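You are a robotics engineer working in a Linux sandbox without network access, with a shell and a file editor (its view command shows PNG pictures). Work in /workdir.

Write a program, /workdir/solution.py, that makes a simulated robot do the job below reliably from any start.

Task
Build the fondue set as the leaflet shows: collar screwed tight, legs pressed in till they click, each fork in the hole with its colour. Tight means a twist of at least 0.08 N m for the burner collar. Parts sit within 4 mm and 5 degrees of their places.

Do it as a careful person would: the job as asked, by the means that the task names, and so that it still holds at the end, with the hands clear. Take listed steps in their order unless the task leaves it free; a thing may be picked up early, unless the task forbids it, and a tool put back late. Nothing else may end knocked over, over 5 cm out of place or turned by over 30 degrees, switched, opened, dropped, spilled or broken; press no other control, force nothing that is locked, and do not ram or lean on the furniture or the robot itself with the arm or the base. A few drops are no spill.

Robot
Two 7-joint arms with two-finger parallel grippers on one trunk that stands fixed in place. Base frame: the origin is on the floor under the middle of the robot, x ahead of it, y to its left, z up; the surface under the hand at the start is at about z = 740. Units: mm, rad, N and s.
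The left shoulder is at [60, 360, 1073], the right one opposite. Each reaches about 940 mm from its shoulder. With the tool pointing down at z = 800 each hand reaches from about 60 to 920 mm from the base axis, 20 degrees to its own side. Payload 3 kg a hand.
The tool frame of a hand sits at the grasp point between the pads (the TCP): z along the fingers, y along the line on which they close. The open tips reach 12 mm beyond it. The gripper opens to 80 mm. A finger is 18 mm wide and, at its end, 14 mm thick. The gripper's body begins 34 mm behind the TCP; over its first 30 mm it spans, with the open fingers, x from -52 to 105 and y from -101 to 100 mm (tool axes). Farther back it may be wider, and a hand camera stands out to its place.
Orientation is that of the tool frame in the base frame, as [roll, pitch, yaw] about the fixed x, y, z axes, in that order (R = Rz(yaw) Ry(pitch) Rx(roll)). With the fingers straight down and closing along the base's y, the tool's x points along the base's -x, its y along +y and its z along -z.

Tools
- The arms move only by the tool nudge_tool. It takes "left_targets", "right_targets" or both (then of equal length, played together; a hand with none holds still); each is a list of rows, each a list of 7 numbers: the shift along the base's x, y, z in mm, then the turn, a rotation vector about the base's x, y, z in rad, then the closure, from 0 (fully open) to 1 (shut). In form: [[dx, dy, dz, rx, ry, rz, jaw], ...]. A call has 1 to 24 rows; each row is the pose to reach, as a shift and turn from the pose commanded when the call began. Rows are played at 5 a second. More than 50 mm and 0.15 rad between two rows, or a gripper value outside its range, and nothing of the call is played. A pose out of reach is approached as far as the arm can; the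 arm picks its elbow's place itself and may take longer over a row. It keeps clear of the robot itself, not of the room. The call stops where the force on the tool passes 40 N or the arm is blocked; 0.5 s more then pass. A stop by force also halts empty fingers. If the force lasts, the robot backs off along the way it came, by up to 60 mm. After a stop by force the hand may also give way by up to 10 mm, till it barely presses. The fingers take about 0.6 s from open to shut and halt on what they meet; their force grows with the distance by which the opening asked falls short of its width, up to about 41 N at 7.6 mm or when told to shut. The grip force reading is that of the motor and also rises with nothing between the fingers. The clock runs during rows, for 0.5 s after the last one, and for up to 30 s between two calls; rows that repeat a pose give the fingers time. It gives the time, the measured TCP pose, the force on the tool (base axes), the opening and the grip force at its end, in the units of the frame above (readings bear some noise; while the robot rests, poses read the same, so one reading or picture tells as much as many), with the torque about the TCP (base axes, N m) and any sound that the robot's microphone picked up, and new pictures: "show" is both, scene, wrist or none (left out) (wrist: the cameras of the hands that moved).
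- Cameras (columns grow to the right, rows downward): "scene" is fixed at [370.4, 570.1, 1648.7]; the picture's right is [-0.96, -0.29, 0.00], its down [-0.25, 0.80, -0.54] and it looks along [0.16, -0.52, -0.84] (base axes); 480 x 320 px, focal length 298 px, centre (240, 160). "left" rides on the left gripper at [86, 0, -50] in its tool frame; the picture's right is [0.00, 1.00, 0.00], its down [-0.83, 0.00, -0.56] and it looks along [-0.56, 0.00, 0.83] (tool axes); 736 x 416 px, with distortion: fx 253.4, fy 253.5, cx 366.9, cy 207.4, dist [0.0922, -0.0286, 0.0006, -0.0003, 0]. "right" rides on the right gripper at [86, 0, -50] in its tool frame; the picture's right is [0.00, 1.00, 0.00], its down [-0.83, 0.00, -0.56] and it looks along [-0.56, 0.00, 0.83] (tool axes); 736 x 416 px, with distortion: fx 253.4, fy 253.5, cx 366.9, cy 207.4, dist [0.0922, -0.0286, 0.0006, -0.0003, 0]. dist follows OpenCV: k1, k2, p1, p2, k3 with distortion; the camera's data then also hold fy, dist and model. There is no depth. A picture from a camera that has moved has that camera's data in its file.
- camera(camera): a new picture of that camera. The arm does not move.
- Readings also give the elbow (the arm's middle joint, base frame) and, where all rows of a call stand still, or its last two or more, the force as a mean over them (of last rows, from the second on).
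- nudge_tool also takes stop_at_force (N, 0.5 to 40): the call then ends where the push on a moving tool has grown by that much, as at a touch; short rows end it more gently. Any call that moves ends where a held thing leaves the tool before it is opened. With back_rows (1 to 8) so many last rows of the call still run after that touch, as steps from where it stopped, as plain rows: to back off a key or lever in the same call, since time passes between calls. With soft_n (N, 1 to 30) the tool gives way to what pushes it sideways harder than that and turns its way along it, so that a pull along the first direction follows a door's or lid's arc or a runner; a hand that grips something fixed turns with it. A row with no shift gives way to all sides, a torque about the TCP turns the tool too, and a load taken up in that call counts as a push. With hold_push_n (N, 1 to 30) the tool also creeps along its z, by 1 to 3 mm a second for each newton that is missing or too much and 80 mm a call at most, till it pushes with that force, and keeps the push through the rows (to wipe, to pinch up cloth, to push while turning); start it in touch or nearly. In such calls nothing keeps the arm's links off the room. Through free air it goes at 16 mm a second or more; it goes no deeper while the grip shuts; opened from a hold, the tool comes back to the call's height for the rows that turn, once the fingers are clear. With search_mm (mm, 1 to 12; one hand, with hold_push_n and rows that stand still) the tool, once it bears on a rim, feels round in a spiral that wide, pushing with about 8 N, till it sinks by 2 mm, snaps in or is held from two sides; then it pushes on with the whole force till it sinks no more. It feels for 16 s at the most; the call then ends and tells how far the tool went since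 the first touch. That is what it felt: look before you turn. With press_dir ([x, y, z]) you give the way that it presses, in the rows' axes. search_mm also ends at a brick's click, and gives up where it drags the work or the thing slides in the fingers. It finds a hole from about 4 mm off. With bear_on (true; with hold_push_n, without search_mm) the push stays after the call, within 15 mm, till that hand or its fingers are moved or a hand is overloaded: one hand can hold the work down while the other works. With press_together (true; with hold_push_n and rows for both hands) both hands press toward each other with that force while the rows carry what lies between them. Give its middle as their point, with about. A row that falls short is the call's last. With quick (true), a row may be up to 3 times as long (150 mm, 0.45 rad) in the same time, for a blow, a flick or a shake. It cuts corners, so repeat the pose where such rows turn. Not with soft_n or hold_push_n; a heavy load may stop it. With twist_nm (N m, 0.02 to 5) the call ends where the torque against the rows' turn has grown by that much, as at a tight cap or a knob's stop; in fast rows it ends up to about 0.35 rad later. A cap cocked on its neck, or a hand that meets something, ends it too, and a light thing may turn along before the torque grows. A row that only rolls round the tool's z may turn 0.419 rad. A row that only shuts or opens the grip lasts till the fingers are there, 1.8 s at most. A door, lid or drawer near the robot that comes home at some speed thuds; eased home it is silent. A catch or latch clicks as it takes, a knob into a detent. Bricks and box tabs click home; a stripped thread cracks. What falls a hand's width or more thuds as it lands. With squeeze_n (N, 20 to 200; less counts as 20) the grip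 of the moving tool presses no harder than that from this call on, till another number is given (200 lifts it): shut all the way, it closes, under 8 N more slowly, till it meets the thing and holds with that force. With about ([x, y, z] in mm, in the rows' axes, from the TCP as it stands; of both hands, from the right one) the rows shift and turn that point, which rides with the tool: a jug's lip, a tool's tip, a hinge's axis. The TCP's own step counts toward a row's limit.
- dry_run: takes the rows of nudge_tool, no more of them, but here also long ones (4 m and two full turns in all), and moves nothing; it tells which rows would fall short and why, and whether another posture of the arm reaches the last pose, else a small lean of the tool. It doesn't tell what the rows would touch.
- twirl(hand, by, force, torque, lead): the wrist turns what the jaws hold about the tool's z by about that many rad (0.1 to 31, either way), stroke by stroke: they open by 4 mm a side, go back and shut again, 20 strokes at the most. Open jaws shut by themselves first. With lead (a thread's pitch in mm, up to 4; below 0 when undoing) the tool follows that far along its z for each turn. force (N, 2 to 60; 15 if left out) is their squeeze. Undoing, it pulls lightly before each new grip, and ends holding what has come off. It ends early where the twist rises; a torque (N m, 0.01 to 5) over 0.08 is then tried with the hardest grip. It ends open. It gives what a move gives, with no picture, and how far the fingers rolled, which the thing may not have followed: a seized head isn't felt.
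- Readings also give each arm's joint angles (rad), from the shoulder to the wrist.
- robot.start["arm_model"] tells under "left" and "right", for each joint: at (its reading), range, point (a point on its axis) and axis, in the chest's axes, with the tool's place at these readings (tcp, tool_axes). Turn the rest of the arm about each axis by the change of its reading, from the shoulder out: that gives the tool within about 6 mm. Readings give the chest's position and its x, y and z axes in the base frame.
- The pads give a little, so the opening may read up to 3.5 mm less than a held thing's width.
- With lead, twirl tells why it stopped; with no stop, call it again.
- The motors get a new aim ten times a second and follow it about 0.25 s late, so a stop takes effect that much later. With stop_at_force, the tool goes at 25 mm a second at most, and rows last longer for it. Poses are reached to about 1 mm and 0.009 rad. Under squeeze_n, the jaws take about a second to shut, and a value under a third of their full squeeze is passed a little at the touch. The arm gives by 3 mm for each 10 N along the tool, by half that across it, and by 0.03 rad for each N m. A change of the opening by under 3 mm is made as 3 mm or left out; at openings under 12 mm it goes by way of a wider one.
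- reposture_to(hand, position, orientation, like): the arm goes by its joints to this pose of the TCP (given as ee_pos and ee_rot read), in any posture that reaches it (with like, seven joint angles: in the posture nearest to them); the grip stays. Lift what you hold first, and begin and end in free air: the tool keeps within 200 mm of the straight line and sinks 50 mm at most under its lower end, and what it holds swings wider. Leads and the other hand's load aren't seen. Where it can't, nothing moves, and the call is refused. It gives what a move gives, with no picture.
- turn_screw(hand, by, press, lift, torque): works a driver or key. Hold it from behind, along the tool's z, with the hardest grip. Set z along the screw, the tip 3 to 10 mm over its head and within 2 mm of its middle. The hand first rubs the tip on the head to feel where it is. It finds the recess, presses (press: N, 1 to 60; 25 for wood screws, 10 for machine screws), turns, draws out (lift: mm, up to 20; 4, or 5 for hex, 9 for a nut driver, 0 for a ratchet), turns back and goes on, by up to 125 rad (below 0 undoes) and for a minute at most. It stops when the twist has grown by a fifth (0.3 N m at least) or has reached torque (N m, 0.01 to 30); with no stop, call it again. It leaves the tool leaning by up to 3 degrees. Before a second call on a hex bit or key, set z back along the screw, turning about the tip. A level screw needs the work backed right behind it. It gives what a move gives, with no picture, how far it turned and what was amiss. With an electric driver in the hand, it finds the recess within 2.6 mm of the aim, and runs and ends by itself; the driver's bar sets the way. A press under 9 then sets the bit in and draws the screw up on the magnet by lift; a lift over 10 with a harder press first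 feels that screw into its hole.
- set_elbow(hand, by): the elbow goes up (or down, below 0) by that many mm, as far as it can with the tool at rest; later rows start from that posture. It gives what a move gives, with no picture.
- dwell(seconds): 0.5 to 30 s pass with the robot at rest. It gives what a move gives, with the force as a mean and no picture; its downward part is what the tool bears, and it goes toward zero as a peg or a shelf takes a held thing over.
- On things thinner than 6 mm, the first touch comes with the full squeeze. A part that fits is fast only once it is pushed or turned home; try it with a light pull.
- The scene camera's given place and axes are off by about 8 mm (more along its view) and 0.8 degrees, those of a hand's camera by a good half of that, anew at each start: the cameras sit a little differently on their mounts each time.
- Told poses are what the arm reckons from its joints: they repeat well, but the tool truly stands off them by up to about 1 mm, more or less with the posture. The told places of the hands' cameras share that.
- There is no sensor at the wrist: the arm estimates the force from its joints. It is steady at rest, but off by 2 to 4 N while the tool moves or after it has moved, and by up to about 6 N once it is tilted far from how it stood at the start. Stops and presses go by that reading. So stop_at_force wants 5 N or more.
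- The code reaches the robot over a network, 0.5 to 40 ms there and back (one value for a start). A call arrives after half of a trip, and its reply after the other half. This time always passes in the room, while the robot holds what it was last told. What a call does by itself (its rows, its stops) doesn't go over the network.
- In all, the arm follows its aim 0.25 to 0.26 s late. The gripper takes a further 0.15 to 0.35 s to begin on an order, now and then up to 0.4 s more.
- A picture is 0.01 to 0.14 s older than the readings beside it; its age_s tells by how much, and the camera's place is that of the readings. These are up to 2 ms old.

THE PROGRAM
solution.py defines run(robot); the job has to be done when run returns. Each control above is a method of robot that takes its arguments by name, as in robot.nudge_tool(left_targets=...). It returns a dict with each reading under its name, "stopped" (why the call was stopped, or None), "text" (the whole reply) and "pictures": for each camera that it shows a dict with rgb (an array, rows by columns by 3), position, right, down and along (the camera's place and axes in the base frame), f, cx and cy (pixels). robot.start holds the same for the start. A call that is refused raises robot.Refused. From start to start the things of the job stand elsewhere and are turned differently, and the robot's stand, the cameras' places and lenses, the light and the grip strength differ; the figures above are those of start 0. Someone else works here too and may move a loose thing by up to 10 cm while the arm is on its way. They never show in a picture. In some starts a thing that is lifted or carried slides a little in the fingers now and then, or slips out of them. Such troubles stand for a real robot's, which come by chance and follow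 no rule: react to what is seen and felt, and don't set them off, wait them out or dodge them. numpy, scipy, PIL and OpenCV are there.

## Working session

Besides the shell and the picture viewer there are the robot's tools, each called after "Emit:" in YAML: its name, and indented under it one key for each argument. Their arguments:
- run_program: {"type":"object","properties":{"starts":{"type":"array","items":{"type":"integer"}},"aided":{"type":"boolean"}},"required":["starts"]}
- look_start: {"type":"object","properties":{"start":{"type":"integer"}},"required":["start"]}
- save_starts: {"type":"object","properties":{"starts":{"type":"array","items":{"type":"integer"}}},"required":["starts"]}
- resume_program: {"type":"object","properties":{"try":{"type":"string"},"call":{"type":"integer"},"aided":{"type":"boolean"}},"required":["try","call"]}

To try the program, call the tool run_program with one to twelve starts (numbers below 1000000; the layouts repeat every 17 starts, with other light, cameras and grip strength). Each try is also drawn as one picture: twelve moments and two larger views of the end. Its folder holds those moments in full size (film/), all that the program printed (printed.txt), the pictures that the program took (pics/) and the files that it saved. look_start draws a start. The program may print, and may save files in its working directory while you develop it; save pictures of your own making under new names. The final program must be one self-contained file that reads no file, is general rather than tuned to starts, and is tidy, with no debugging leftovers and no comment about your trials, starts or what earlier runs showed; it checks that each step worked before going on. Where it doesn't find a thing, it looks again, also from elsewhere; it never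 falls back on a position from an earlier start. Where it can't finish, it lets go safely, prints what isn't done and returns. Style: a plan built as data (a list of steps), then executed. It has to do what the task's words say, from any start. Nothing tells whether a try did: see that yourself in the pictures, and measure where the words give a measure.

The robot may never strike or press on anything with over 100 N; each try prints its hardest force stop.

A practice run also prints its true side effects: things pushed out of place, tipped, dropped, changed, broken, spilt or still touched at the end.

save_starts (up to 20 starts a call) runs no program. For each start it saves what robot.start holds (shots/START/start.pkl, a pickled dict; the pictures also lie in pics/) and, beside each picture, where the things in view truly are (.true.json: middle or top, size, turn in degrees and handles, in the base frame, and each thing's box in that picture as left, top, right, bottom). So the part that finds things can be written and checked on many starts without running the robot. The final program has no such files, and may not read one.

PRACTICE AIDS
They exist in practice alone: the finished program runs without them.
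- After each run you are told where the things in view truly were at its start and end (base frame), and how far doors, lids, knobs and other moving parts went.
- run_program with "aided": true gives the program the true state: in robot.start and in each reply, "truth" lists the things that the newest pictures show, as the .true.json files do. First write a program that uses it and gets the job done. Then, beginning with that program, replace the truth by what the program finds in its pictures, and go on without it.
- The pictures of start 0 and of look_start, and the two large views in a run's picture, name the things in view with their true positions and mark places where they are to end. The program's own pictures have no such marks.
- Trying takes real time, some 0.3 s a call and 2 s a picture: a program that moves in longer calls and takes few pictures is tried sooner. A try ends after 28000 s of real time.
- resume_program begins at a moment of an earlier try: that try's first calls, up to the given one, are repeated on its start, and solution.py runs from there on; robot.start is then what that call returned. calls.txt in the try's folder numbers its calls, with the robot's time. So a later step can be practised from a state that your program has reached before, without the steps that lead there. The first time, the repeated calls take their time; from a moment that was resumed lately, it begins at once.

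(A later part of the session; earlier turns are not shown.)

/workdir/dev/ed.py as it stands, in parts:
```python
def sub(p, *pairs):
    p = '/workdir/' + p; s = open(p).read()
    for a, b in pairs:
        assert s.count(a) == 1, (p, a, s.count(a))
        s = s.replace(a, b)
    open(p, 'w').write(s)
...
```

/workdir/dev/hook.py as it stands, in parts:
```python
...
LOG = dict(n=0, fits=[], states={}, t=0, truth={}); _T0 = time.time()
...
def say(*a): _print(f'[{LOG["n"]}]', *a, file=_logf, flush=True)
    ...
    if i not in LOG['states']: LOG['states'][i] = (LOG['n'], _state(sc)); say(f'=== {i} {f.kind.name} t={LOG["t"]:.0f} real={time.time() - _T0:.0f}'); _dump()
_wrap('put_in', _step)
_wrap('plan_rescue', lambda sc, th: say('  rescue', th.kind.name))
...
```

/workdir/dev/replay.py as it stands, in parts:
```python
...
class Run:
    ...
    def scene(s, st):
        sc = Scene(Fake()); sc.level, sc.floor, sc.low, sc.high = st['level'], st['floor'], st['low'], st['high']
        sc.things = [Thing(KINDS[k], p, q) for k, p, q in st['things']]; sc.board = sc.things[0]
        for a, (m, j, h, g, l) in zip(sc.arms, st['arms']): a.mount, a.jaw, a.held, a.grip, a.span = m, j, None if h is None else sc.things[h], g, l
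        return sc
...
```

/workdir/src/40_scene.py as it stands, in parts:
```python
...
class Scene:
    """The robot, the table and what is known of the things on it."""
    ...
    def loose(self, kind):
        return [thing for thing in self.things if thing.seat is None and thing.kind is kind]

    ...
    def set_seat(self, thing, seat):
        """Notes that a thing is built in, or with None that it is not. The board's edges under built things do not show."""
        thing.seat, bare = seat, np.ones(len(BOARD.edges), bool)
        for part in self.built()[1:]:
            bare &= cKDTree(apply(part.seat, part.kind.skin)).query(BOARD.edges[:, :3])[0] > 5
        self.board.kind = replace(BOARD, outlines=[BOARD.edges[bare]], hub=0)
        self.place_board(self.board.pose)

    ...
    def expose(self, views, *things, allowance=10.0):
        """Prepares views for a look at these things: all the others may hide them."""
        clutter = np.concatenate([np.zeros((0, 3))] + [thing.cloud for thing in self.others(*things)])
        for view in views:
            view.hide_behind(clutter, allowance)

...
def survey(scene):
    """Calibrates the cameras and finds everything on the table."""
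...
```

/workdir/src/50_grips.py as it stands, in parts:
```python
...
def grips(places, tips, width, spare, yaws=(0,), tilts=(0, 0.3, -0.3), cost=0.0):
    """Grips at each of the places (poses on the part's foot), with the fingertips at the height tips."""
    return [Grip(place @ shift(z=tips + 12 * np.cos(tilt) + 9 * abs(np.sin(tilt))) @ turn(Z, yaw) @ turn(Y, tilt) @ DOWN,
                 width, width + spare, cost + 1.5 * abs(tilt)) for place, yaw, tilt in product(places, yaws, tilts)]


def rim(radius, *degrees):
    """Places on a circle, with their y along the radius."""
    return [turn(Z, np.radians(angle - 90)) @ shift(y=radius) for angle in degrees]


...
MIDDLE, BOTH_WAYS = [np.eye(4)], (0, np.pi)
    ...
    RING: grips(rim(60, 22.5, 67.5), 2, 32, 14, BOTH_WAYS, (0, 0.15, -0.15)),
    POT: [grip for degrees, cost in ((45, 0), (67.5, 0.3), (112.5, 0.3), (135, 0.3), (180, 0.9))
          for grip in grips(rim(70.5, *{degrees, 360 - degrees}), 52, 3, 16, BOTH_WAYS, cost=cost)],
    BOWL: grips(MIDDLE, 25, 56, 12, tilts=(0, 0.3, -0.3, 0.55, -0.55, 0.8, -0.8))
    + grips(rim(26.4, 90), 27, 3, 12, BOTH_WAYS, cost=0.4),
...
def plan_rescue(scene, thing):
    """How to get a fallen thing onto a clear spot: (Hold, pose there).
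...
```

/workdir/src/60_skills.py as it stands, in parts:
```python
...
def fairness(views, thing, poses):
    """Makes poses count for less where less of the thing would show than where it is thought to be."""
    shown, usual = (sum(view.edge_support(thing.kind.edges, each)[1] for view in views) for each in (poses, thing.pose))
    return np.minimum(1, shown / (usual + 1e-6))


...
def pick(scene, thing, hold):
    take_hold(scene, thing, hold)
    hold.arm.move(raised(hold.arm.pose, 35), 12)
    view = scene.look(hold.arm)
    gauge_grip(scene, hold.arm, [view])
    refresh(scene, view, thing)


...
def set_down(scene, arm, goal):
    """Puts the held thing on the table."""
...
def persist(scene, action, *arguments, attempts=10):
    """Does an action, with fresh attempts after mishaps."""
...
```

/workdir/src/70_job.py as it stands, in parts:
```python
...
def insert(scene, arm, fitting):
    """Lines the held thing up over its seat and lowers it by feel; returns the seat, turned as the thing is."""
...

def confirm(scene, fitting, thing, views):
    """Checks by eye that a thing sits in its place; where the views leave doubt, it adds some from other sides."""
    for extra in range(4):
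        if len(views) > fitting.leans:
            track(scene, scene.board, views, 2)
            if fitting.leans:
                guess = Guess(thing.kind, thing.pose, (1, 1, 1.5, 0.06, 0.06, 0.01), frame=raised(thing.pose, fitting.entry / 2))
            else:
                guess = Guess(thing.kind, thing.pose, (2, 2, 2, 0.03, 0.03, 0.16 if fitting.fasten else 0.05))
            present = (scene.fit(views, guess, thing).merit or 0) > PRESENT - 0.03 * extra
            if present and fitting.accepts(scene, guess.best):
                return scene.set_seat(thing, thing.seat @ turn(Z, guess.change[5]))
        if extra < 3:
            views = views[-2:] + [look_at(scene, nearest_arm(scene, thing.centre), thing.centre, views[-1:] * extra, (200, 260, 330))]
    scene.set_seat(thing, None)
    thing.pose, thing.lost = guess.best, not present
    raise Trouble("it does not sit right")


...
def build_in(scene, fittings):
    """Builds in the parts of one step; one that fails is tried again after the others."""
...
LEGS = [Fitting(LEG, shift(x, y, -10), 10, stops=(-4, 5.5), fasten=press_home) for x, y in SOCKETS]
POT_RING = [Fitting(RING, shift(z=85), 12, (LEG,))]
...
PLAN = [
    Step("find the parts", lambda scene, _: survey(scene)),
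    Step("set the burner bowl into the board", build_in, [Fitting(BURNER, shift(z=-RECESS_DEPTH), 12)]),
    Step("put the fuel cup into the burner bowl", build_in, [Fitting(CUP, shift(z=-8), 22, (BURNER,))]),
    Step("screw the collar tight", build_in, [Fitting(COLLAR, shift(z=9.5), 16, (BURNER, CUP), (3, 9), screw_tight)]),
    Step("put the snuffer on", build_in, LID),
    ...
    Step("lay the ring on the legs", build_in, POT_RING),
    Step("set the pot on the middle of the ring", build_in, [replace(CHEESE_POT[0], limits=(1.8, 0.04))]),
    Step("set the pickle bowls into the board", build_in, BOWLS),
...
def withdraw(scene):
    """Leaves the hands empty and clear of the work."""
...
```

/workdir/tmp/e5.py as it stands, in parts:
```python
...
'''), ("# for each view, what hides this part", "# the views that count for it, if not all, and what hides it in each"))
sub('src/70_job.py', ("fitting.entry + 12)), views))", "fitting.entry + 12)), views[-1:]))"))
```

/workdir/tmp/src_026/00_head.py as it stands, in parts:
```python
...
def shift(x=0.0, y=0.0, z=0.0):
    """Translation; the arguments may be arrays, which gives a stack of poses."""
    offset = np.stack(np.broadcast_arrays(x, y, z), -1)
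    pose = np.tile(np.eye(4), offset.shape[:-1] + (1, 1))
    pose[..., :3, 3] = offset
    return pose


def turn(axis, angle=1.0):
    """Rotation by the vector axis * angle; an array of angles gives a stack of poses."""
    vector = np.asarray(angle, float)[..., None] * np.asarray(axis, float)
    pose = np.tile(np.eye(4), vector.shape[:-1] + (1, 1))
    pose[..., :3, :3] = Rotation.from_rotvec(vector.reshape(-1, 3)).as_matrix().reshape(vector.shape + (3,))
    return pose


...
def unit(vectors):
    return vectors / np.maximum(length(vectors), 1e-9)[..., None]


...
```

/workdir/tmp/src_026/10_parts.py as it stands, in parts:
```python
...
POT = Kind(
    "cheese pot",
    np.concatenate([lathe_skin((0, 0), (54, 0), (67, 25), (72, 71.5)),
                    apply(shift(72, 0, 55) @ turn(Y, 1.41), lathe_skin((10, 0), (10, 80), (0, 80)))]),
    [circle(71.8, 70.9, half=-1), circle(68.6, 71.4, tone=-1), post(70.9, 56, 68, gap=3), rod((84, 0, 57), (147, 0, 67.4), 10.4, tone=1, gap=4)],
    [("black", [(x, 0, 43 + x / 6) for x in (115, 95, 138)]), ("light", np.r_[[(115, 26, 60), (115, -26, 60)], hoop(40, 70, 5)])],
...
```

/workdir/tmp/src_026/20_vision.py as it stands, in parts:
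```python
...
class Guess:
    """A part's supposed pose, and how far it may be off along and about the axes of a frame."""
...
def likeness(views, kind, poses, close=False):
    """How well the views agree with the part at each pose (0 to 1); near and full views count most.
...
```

```bash
cd /workdir; python3 - <<'EOF'
import sys; sys.path.insert(0,'dev')
from ed import *
sub('src/50_grips.py',
('''    POT: [grip for degrees, cost in ((45, 0), (67.5, 0.3), (112.5, 0.3), (135, 0.3), (180, 0.9))
          for grip in grips(rim(70.5, *{degrees, 360 - degrees}), 52, 3, 16, BOTH_WAYS, cost=cost)],
''','''    # The pot's wall has twelve flats; on a corner between two, the pads would turn it.
    POT: [grip for degrees, cost in ((45, 0), (75, 0.3), (105, 0.3), (135, 0.3), (165, 0.9))
          for grip in grips(rim(68, degrees, -degrees), 52, 3, 18, BOTH_WAYS, cost=cost)],
'''))
sub('src/70_job.py',
('''def confirm(scene, fitting, thing, views):''', '''def spun_pose(scene, thing, views):
    """The thing's pose, turned about its axis to where its handle shows."""
    poses = thing.pose @ turn(Z, np.linspace(-0.6, 0.6, 61))
    scene.expose(views, thing)
    return poses[np.argmax(likeness(views, thing.kind, poses, close=True) * fairness(views, thing, poses))]


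def confirm(scene, fitting, thing, views):'''),
('''                guess = Guess(thing.kind, thing.pose, (2, 2, 2, 0.03, 0.03, 0.16 if fitting.fasten else 0.05))
''','''                pose = spun_pose(scene, thing, views) if thing.kind is POT else thing.pose
                guess = Guess(thing.kind, pose, (2, 2, 2, 0.03, 0.03, 0.16 if fitting.fasten else 0.05))
'''),
('limits=(1.8, 0.04)', 'limits=(2.3, 0.045)'))
EOF
cat > dev/x_pot.py <<'EOF'
def dev_run(robot):
    sc = Scene(robot); survey(sc)
    build_in(sc, LEGS); build_in(sc, POT_RING)
    f = next(st for st in PLAN if st.fittings and st.fittings[0].kind is POT).fittings[0]; pot = sc.loose(POT)[0]
    def report(tag):
        p = LOG['truth']['cheese pot'][-1][1]; b = LOG['truth']['fondue board'][-1][1]; a = np.radians(p['yaw'] - 90)
        say('POT', tag, (np.array(p['centre'][:2]) - b['centre'][:2] - 39.8 * np.array([np.cos(a), np.sin(a)])).round(1), p['yaw'] - b['yaw'] - 160)
    rng = np.random.default_rng()
    for k in range(3):
        persist(sc, put_in, f, pot, attempts=3); report('placed')
        g = replace(f, seat=shift(*3 * unit(np.r_[rng.normal(size=2), 0])) @ f.seat @ turn(Z, rng.choice([-.06, .06])))
        for tag, h in (('offset', g), ('slid back', f))[:2 * (k < 2)]:
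            sc.set_seat(pot, None)
            with suppress(Trouble): _put(sc, h, pot)
            report(tag)
        if k < 2:
            sc.set_seat(pot, None); pot.tried = pot.tried[-1:] * 0
            hold, stop = plan_rescue(sc, pot); pick(sc, pot, hold); set_down(sc, hold.arm, stop)
    withdraw(sc)
EOF
sed -i "s/^_wrap('put_in', _step)/_put = put_in; _wrap('put_in', _step)/" dev/hook.py; dev/build.sh dev/hook.py dev/x_pot.py; cd dev; cat replay.py | head -40
```

```text
2240 solution.py
from lib import *
import json
KINDS = {k.name: k for k in list(globals().values()) + list(FORKS.values()) if isinstance(k, Kind)}
class Fake:
    class Refused(Exception): pass
    def __init__(s, n=0): s.start = pickle.load(open(f'/workdir/shots/{n}/start.pkl', 'rb'))
class Run:
    def __init__(s, name):
        s.dir = sorted(glob.glob(f'/workdir/runs/{name}*'))[0]; s.log = pickle.load(open(s.dir + '/log.pkl', 'rb')); s.fits = s.log['fits']
        cams = [int(l.split()[0]) for l in open(s.dir + '/calls.txt') if l.split()[-1] == 'camera']
        pics = sorted((f for f in glob.glob(s.dir + '/pics/*.png') if not os.path.basename(f).startswith('000')), key=lambda f: int(os.path.basename(f).split('_')[0]))
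        s.pics = dict(zip(cams[::-1], pics[::-1]))
    def scene(s, st):
        sc = Scene(Fake()); sc.level, sc.floor, sc.low, sc.high = st['level'], st['floor'], st['low'], st['high']
        sc.things = [Thing(KINDS[k], p, q) for k, p, q in st['things']]; sc.board = sc.things[0]
        for a, (m, j, h, g, l) in zip(sc.arms, st['arms']): a.mount, a.jaw, a.held, a.grip, a.span = m, j, None if h is None else sc.things[h], g, l
        return sc
    def view(s, sc, i):
        f = s.pics[i['n']]; P = json.load(open(f[:-3] + 'json'))
        P['rgb'] = cv2.imread(f)[..., ::-1]; sc.arms[0].readings.update(i['arms'])
        skin = np.concatenate([a.skin() for a in sc.arms])
        return View(P, i['tool'], i['mount'], i['hand'], skin[length(skin - spot(i['tool'] @ i['mount'])) > 45])
    def load(s, n, kind=None, which=0):
        f = [f for f in s.fits if f['n'] == n and (kind is None or kind in f['kind'])][which]; sc = s.scene(f['state']); V = [s.view(sc, i) for i in f['views']]
        things = [sc.things[k] for k in f['things']]; sc.expose(V, *things)
        return f, sc, V, KINDS.get(f['kind']) or Kind('base', np.zeros((1, 3)), [f['edges']]), things
def pic_view(R, n, mounts=None):
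    f = R.pics[n]; P = json.load(open(f[:-3] + 'json')); P['rgb'] = cv2.imread(f)[..., ::-1]; hand = 'left' if 'left' in f else 'right'
    sc = Scene(Fake()); arm = sc.arms[hand == 'right']
    cam = shift(*P['position']); cam[:3, :3] = Rotation.from_matrix(np.transpose([P[k] for k in ('right', 'down', 'along')])).as_matrix()
    tool = cam @ inverse(arm.mount); v = View(P, tool, mounts[hand] if mounts else arm.mount, hand, apply(tool, hand_skin(80)[length(hand_skin(80) - spot(arm.mount)) > 45])); v.hide_behind(np.zeros((0, 3)), 10); v.n = n; v.age = P['age_s']
    return v
if __name__ == '__main__':
    R = Run(sys.argv[1]); ims = []; size = int(os.environ.get('S', 420))
    for a in sys.argv[2:]:
        n, *k = a.split(':'); f, sc, V, kind, th = R.load(int(n), k[0] if k else None, -1)
        for v in V if os.environ.get('ALL') else V[-1:]: ims.append(overlay(v, [(kind, f['best'])], size, pad=int(os.environ.get('PAD', 15)), full=bool(os.environ.get('FULL'))))
    montage('a', ims, min(len(ims), int(os.environ.get('C', 3))))
```

Emit:
run_program:
  starts: [45,46,48,49]
  aided: true

```text
start 45: the program ran to its end; ended at 846 s after 457 calls; force stops 0; side effects: none; picture: runs/032_start45/film.png
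truly, at the start (base frame, mm): fondue board middle [660.0, -94.0, 761.0], turned -90.0 degrees; burner bowl middle [511.0, -352.0, 753.0], turned 50.0 degrees; fuel cup middle [501.0, -247.0, 756.0], turned 131.0 degrees; snuffer middle [482.0, -69.0, 753.0], turned 40.0 degrees; pot ring middle [510.0, -512.0, 748.0], turned -96.0 degrees; cheese pot middle [728.0, -382.0, 778.0], turned 91.0 degrees; fork rail middle [824.0, 198.0, 762.0], turned 95.0 degrees; red dipping fork middle [578.0, 252.0, 760.0], turned -83.0 degrees; yellow dipping fork middle [565.0, 354.0, 760.0], turned -83.0 degrees; green dipping fork middle [587.0, 185.0, 760.0], turned -83.0 degrees; blue dipping fork middle [569.0, 320.0, 760.0], turned -83.0 degrees; white dipping fork middle [582.0, 219.0, 760.0], turned -83.0 degrees; purple dipping fork middle [574.0, 286.0, 760.0], turned -83.0 degrees; pickle bowl middle [825.0, 52.0, 761.0], turned -114.0 degrees; pickle bowl middle [842.0, -82.0, 761.0], turned -133.0 degrees; pickle bowl middle [822.0, -185.0, 761.0], turned -69.0 degrees
truly, at the end (base frame, mm): fondue board middle [660.0, -94.0, 761.0], turned -90.0 degrees; burner bowl middle [511.0, -352.0, 753.0], turned 50.0 degrees; fuel cup middle [501.0, -247.0, 756.0], turned 131.0 degrees; snuffer middle [482.0, -69.0, 753.0], turned 40.0 degrees; pot ring middle [661.0, -95.0, 860.0], turned 0.0 degrees; cheese pot middle [698.0, -108.0, 898.0], turned 70.0 degrees; fork rail middle [824.0, 198.0, 762.0], turned 95.0 degrees; red dipping fork middle [578.0, 252.0, 760.0], turned -83.0 degrees; yellow dipping fork middle [565.0, 354.0, 760.0], turned -83.0 degrees; green dipping fork middle [587.0, 185.0, 760.0], turned -83.0 degrees; blue dipping fork middle [569.0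, 320.0, 760.0], turned -83.0 degrees; white dipping fork middle [582.0, 219.0, 760.0], turned -83.0 degrees; purple dipping fork middle [574.0, 286.0, 760.0], turned -83.0 degrees; pickle bowl middle [825.0, 52.0, 761.0], turned -114.0 degrees; pickle bowl middle [842.0, -82.0, 761.0], turned -133.0 degrees; pickle bowl middle [822.0, -185.0, 761.0], turned -69.0 degrees

start 46: the program ran to its end; ended at 966 s after 514 calls; force stops 0; side effects: none; picture: runs/032_start46/film.png
truly, at the start (base frame, mm): fondue board middle [622.0, -16.0, 761.0], turned -91.0 degrees; fuel cup middle [420.0, -175.0, 756.0], turned 62.0 degrees; snuffer middle [419.0, -2.0, 753.0], turned 81.0 degrees; pot ring middle [507.0, -483.0, 748.0], turned -90.0 degrees; cheese pot middle [724.0, -485.0, 778.0], turned -145.0 degrees; fork rail middle [826.0, 330.0, 762.0], turned -90.0 degrees; red dipping fork middle [530.0, 322.0, 760.0], turned -107.0 degrees; yellow dipping fork middle [560.0, 419.0, 760.0], turned -107.0 degrees; green dipping fork middle [510.0, 257.0, 760.0], turned -107.0 degrees; blue dipping fork middle [550.0, 387.0, 760.0], turned -107.0 degrees; white dipping fork middle [520.0, 289.0, 760.0], turned -107.0 degrees; purple dipping fork middle [540.0, 354.0, 760.0], turned -107.0 degrees; pickle bowl middle [811.0, 2.0, 761.0], turned 12.0 degrees; pickle bowl middle [723.0, 231.0, 761.0], turned 126.0 degrees; pickle bowl middle [785.0, -246.0, 761.0], turned 92.0 degrees; burner collar middle [439.0, -99.0, 752.0], turned 178.0 degrees
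truly, at the end (base frame, mm): fondue board middle [622.0, -16.0, 761.0], turned -91.0 degrees; burner bowl middle [496.0, -311.0, 753.0], turned -112.0 degrees; fuel cup middle [420.0, -175.0, 756.0], turned 62.0 degrees; snuffer middle [419.0, -2.0, 753.0], turned 81.0 degrees; pot ring middle [623.0, -17.0, 860.0], turned -1.0 degrees; cheese pot middle [659.0, -31.0, 898.0], turned 68.0 degrees; fork rail middle [826.0, 330.0, 762.0], turned -90.0 degrees; pickle bowl middle [811.0, 2.0, 761.0], turned 12.0 degrees; pickle bowl middle [723.0, 231.0, 761.0], turned 126.0 degrees; pickle bowl middle [785.0, -246.0, 761.0], turned 92.0 degrees; burner collar middle [439.0, -99.0, 752.0], turned 178.0 degrees; stand leg middle [576.0, -60.0, 809.0], turned -123.0 degrees; stand leg middle [578.0, 31.0, 809.0], turned -108.0 degrees; stand leg middle [669.0, 28.0, 809.0], turned -89.0 degrees; stand leg middle [666.0, -62.0, 809.0], turned -120.0 degrees

start 48: the program ran to its end; ended at 977 s after 526 calls; force stops 0; side effects: none; picture: runs/032_start48/film.png
truly, at the start (base frame, mm): fondue board middle [632.0, -62.0, 761.0], turned -92.0 degrees; burner bowl middle [439.0, -342.0, 753.0], turned 34.0 degrees; fuel cup middle [447.0, -226.0, 756.0], turned 147.0 degrees; snuffer middle [450.0, -45.0, 753.0], turned 64.0 degrees; pot ring middle [471.0, -517.0, 748.0], turned 164.0 degrees; cheese pot middle [667.0, -441.0, 778.0], turned -172.0 degrees; fork rail middle [533.0, 486.0, 762.0], turned 103.0 degrees; red dipping fork middle [553.0, 287.0, 760.0], turned -107.0 degrees; yellow dipping fork middle [581.0, 385.0, 760.0], turned -107.0 degrees; green dipping fork middle [534.0, 221.0, 760.0], turned -107.0 degrees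; blue dipping fork middle [572.0, 352.0, 760.0], turned -107.0 degrees; white dipping fork middle [543.0, 254.0, 760.0], turned -107.0 degrees; purple dipping fork middle [562.0, 319.0, 760.0], turned -107.0 degrees; pickle bowl middle [797.0, 81.0, 761.0], turned 16.0 degrees; pickle bowl middle [780.0, 230.0, 761.0], turned 127.0 degrees; pickle bowl middle [810.0, -58.0, 761.0], turned -155.0 degrees
truly, at the end (base frame, mm): fondue board middle [632.0, -62.0, 761.0], turned -92.0 degrees; burner bowl middle [439.0, -342.0, 753.0], turned 34.0 degrees; fuel cup middle [447.0, -226.0, 756.0], turned 147.0 degrees; snuffer middle [450.0, -45.0, 753.0], turned 64.0 degrees; pot ring middle [633.0, -63.0, 860.0], turned -92.0 degrees; cheese pot middle [669.0, -78.0, 898.0], turned 67.0 degrees; fork rail middle [533.0, 486.0, 762.0], turned 103.0 degrees; red dipping fork middle [553.0, 287.0, 760.0], turned -107.0 degrees; yellow dipping fork middle [581.0, 385.0, 760.0], turned -107.0 degrees; green dipping fork middle [534.0, 221.0, 760.0], turned -107.0 degrees; blue dipping fork middle [572.0, 352.0, 760.0], turned -107.0 degrees; white dipping fork middle [543.0, 254.0, 760.0], turned -107.0 degrees; purple dipping fork middle [562.0, 319.0, 760.0], turned -107.0 degrees; pickle bowl middle [797.0, 81.0, 761.0], turned 16.0 degrees; pickle bowl middle [780.0, 230.0, 761.0], turned 127.0 degrees; pickle bowl middle [810.0, -58.0, 761.0], turned -155.0 degrees

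start 49: the program ran to its end; ended at 782 s after 435 calls; force stops 0; side effects: none; picture: runs/032_start49/film.png
truly, at the start (base frame, mm): fondue board middle [661.0, -134.0, 761.0], turned -89.0 degrees; burner bowl middle [606.0, -390.0, 753.0], turned -65.0 degrees; fuel cup middle [455.0, -383.0, 756.0], turned -31.0 degrees; snuffer middle [502.0, -138.0, 753.0], turned -112.0 degrees; pot ring middle [625.0, -583.0, 748.0], turned 89.0 degrees; cheese pot middle [852.0, -504.0, 778.0], turned -73.0 degrees; fork rail middle [816.0, 255.0, 762.0], turned 115.0 degrees; red dipping fork middle [546.0, 225.0, 760.0], turned -89.0 degrees; yellow dipping fork middle [543.0, 327.0, 760.0], turned -89.0 degrees; green dipping fork middle [548.0, 157.0, 760.0], turned -89.0 degrees; blue dipping fork middle [544.0, 293.0, 760.0], turned -89.0 degrees; white dipping fork middle [547.0, 191.0, 760.0], turned -89.0 degrees; purple dipping fork middle [545.0, 259.0, 760.0], turned -89.0 degrees; pickle bowl middle [844.0, 62.0, 761.0], turned -157.0 degrees; pickle bowl middle [826.0, -109.0, 761.0], turned -88.0 degrees; pickle bowl middle [850.0, -190.0, 761.0], turned 75.0 degrees
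truly, at the end (base frame, mm): fondue board middle [661.0, -134.0, 761.0], turned -89.0 degrees; burner bowl middle [606.0, -390.0, 753.0], turned -65.0 degrees; fuel cup middle [455.0, -383.0, 756.0], turned -31.0 degrees; snuffer middle [502.0, -138.0, 753.0], turned -112.0 degrees; pot ring middle [662.0, -134.0, 860.0], turned 91.0 degrees; cheese pot middle [699.0, -146.0, 898.0], turned 71.0 degrees; fork rail middle [816.0, 255.0, 762.0], turned 115.0 degrees; red dipping fork middle [546.0, 225.0, 760.0], turned -89.0 degrees; yellow dipping fork middle [543.0, 327.0, 760.0], turned -89.0 degrees; green dipping fork middle [548.0, 157.0, 760.0], turned -89.0 degrees; blue dipping fork middle [544.0, 293.0, 760.0], turned -89.0 degrees; white dipping fork middle [547.0, 191.0, 760.0], turned -89.0 degrees; purple dipping fork middle [545.0, 259.0, 760.0], turned -89.0 degrees; pickle bowl middle [844.0, 62.0, 761.0], turned -157.0 degrees; pickle bowl middle [826.0, -109.0, 761.0], turned -88.0 degrees; pickle bowl middle [850.0, -190.0, 761.0], turned 75.0 degrees
```

```bash
cd /workdir; for r in runs/032_start*; do echo "== $r"; sed -n '/=== 9 /,$p' $r/log.txt | grep -E 'POT|!!|pick |picked|GRIP|Error|END' | cut -c1-110; done
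```

```text
== runs/032_start45
[231]   pick right [ 729. -382.  779.] cost 0.6 grip [ 48. -48.  64.] z [ 0.  0. -1.] q [-0.1   0.59 -0.    1.
[239]   picked: op 3.6 F [-1.5 -1.6  3. ] M [0.43 0.25 0.14]
[253]   GRIP changed [-1.3   0.21  0.26] [2.55 0.37 0.19] op 3.4
[266] POT placed [-0.4  0.6] 0.0
[266]   pick right [ 697. -108.  899.] cost 0.4 grip [48. 48. 64.] z [-0.  0. -1.] q [ 0.42  0.6   0.    1.32 
[276]   picked: op 3.6 F [-0.8 -1.5  2.9] M [-0.22  0.39  0.1 ]
[280] POT offset [1.9 2.6] 3.0
[280]   pick right [ 701. -104.  899.] cost 0.5 grip [ 48. -48.  64.] z [-0. -0. -1.] q [ 0.17  0.41  0.17  1.
[290]   picked: op 3.6 F [ 0.1 -0.4  2.7] M [ 0.55  0.2  -0.12]
[294] POT slid back [-0.4 -1.4] 0.0
[294]   pick right [ 698. -106.  899.] cost 0.8 grip [ 48. -48.  64.] z [-0. -0. -1.] q [ 0.18  0.39  0.16  1.
[302]   picked: op 3.4 F [ 0.3 -1.5  3.1] M [ 0.81  0.29 -0.14]
[315]   pick right [ 680. -385.  779.] cost 0.8 grip [ 48. -48.  64.] z [-0. -0. -1.] q [ 0.03  0.47 -0.    1.
[323]   picked: op 3.6 F [-1.1 -2.2  3.7] M [-0.45 -0.4   0.05]
[348] POT placed [ 0.6 -0.4] 0.0
[348]   pick right [ 698. -107.  899.] cost 0.3 grip [ 48. -48.  64.] z [ 0.  0. -1.] q [ 0.32  0.39 -0.    1.
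[361]   picked: op 3.6 F [-1.8 -2.2  3. ] M [0.66 0.45 0.24]
[379] POT offset [2.9 2.6] 3.0
[379]   pick right [ 701. -104.  900.] cost 0.4 grip [48. 48. 64.] z [-0.  0. -1.] q [ 0.42  0.62  0.    1.29 
[390]   picked: op 3.6 F [-0.4 -0.9  4.1] M [-0.19  0.36  0.13]
[395] POT slid back [0.6 0.6] 0.0
[395]   pick right [ 698. -107.  899.] cost 0.8 grip [ 48. -48.  64.] z [-0. -0. -1.] q [ 0.19  0.39  0.14  1.
[406]   picked: op 3.6 F [-0.1 -0.9  1.6] M [ 0.5   0.1  -0.06]
[419]   pick right [ 680. -385.  779.] cost 0.8 grip [ 48. -48.  64.] z [-0. -0. -1.] q [ 0.03  0.47 -0.    1.
[427]   picked: op 3.4 F [-0.8 -0.6  4.3] M [-0.35  0.01 -0.07]
[452] POT placed [ 0.6 -0.4] 0.0
[457] END t=846 real=1215
== runs/032_start46
[202]   pick right [ 723. -484.  779.] cost 0.8 grip [48. 48. 64.] z [-0.  0. -1.] q [-0.12  0.47 -0.12  1.88 
[215]   picked: op 3.7 F [ 1.8 -0.2 -0.1] M [-0.09 -0.32 -0.06]
[241] POT placed [-0.2  0.3] 0.0
[241]   pick left [660. -30. 899.] cost 0.3 grip [48. 48. 64.] z [ 0. -0. -1.] q [ 0.51  0.57  0.    1.38  0. 
[259]   picked: op 3.7 F [-0.2  1.8  2.4] M [-0.36  0.53 -0.24]
[285] POT offset [2.6 0.2] -3.0
[285]   pick right [662. -33. 900.] cost 0.3 grip [ 48. -48.  64.] z [ 0.  0. -1.] q [ 0.44  0.36 -0.    1.71 
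[294]   picked: op 3.7 F [-0.5  0.   1.7] M [0.56 0.35 0.28]
[312] POT slid back [ 3.1 -0.1] -1.0
[312]   pick right [663. -32. 900.] cost 0.7 grip [ 48. -48.  64.] z [-0. -0. -1.] q [ 0.37  0.36  0.08  1.7  
[326]   picked: op 3.7 F [0.  1.4 1.6] M [0.46 0.25 0.09]
[340]   pick right [ 630. -280.  779.] cost 0.7 grip [ 48. -48.  64.] z [-0. -0. -1.] q [ 0.21  0.37 -0.    2.
[348]   picked: op 3.7 F [ 2.4 -1.9  0.5] M [-0.29 -0.11  0.22]
[363]   GRIP changed [ 0.09  0.61 -0.45] [-2.4  -0.43  0.05] op 3.4
[374] POT placed [1.1 0.9] -1.0
[374]   pick left [660. -31. 899.] cost 0.3 grip [48. 48. 64.] z [ 0. -0. -1.] q [ 0.51  0.57  0.    1.38  0. 
[392]   picked: op 3.4 F [-0.8  1.1  0.8] M [-0.35  0.46 -0.28]
[420] POT offset [ 2.6 -2.8] -3.0
[420]   pick right [661. -36. 900.] cost 0.3 grip [ 48. -48.  64.] z [ 0.  0. -1.] q [ 0.44  0.35 -0.    1.72 
[429]   picked: op 3.7 F [-1.8 -0.3  0.2] M [0.65 0.06 0.25]
[447] POT slid back [ 3.1 -1.1] -1.0
[447]   pick right [663. -33. 900.] cost 0.7 grip [ 48. -48.  64.] z [-0. -0. -1.] q [ 0.37  0.36  0.09  1.7  
[461]   picked: op 3.7 F [ 0.3  1.7 -0.6] M [0.45 0.14 0.13]
[475]   pick right [ 630. -280.  779.] cost 0.7 grip [ 48. -48.  64.] z [-0. -0. -1.] q [ 0.21  0.37 -0.    2.
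[483]   picked: op 3.7 F [2.2 0.6 1. ] M [-0.42 -0.03  0.19]
[509] POT placed [ 0.1 -0.1] -1.0
[514] END t=966 real=1335
== runs/032_start48
[215]   pick right [ 666. -441.  779.] cost 0.7 grip [ 48. -48.  64.] z [ 0.  0. -1.] q [-0.13  0.52  0.03  1.
[224]   picked: op 3.7 F [ 1.7 -1.1  3.1] M [-0.45  0.26  0.13]
[273] POT placed [ 0.1 -0.1] 0.0
[273]   pick left [669. -78. 899.] cost 0.4 grip [48. 48. 64.] z [ 0. -0. -1.] q [ 0.56  0.72  0.    1.13  0. 
[290]   picked: op 3.7 F [-0.9  1.6  2.5] M [-0.24  0.44 -0.06]
[306] POT offset [-0.6 -0. ] 3.0
[306]   pick right [668. -74. 899.] cost 0.4 grip [48. 48. 64.] z [-0.  0. -1.] q [ 0.48  0.55  0.    1.4  -0.
[318]   picked: op 3.7 F [-0.2 -2.2  2.8] M [0.03 0.32 0.04]
[322] POT slid back [0.1 0.9] 0.0
[322]   pick right [669. -78. 899.] cost 0.7 grip [ 48. -48.  64.] z [-0. -0. -1.] q [ 0.29  0.33  0.1   1.75 
[332]   picked: op 3.7 F [ 0.4 -1.6  3.5] M [ 0.64  0.21 -0.07]
[345]   pick right [ 595. -350.  779.] cost 0.7 grip [ 48. -48.  64.] z [-0. -0. -1.] q [ 0.1   0.26 -0.    2.
[353]   picked: op 3.7 F [1.3 0.4 2. ] M [-0.42 -0.22  0.1 ]
[381] POT placed [ 1.1 -0.1] 0.0
[381]   pick right [669. -77. 898.] cost 0.3 grip [ 48. -48.  64.] z [ 0.  0. -1.] q [ 0.38  0.33 -0.    1.75 
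[394]   picked: op 3.7 F [-1.3 -0.7  1.6] M [0.73 0.37 0.05]
[413] POT offset [ 2.6 -1.4] 2.0
[413]   pick left [673. -78. 899.] cost 0.4 grip [48. 48. 64.] z [ 0. -0. -1.] q [ 0.55  0.72  0.    1.12 -0. 
[430]   picked: op 3.7 F [-1.3  0.2  2.9] M [-0.13  0.48 -0.07]
[456] POT slid back [ 3.1 -1.1] 0.0
[456]   pick right [673. -79. 899.] cost 0.7 grip [ 48. -48.  64.] z [-0. -0. -1.] q [ 0.28  0.34  0.11  1.74 
[472]   picked: op 3.7 F [-0.3  1.7  1.6] M [ 0.56  0.43 -0.25]
[485]   pick right [ 595. -350.  779.] cost 0.7 grip [ 48. -48.  64.] z [-0. -0. -1.] q [ 0.1   0.26 -0.    2.
[493]   picked: op 3.7 F [ 0.7 -0.9  2.2] M [-0.55 -0.26 -0.06]
[521] POT placed [ 0.4 -0.4] -1.0
[526] END t=977 real=1408
== runs/032_start49
[207]   pick right [ 851. -505.  779.] cost 0.9 grip [ 48. -48.  64.] z [-0. -0. -1.] q [-0.13  0.95  0.    1.
[216]   picked: op 3.5 F [0.  1.  2.8] M [-0.34 -0.44  0.32]
[243] POT placed [-1.9 -0.7] 1.0
[243]   pick right [ 699. -146.  899.] cost 0.3 grip [ 48. -48.  64.] z [ 0.  0. -1.] q [ 0.26  0.36 -0.    1.
[256]   picked: op 3.5 F [-2.   0.4  2.7] M [0.67 0.16 0.34]
[266] POT offset [ 0.7 -1. ] 3.0
[266]   pick right [ 699. -147.  899.] cost 0.4 grip [48. 48. 64.] z [-0.  0. -1.] q [ 0.37  0.54  0.    1.42 
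[279]   picked: op 3.5 F [-0.6 -0.4  2.4] M [-0.28  0.49  0.17]
[283] POT slid back [0.4 1. ] 0.0
[283]   pick right [ 699. -147.  899.] cost 0.8 grip [ 48. -48.  64.] z [ 0.  0. -1.] q [ 0.26  0.35 -0.    1.
[294]   picked: op 3.5 F [-0.9 -1.9  3.1] M [0.63 0.38 0.32]
[304]   pick right [ 785. -385.  779.] cost 0.8 grip [ 48. -48.  64.] z [ 0.  0. -1.] q [-0.06  0.92  0.    1.
[314]   picked: op 3.5 F [ 0.5 -2.1  2.3] M [-0.13  0.52  0.24]
[327]   GRIP changed [-0.81  0.16 -1.64] [ 2.96  0.47 -0.87] op 3.5
[344] POT placed [-0.9  0.3] 1.0
[344]   pick right [ 699. -147.  899.] cost 0.4 grip [48. 48. 64.] z [-0.  0. -1.] q [ 0.37  0.55  0.    1.41 
[355]   picked: op 3.5 F [2.2 0.7 4.5] M [-0.25  0.63  0.29]
[360] POT offset [2.1 2.9] -3.0
[360]   pick right [ 701. -148.  899.] cost 0.5 grip [ 48. -48.  64.] z [-0. -0. -1.] q [ 0.12  0.36  0.15  1.
[370]   picked: op 3.5 F [-0.4 -0.1  0.8] M [0.64 0.31 0.29]
[374] POT slid back [1.6 0.6] -1.0
[374]   pick right [ 699. -146.  899.] cost 0.8 grip [ 48. -48.  64.] z [ 0.  0. -1.] q [ 0.26  0.36 -0.    1.
[386]   picked: op 3.5 F [-1.7 -0.5  1.7] M [0.53 0.36 0.45]
[396]   pick right [ 785. -385.  779.] cost 0.8 grip [ 48. -48.  64.] z [ 0.  0. -1.] q [-0.06  0.92  0.    1.
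[405]   picked: op 3.5 F [-0.4 -2.3  3.4] M [-0.15  0.45  0.4 ]
[417]   GRIP changed [-1.97 -0.11 -0.31] [2.42 0.71 0.31] op 3.5
[431] POT placed [0.4 1. ] 0.0
[435] END t=782 real=1160
```

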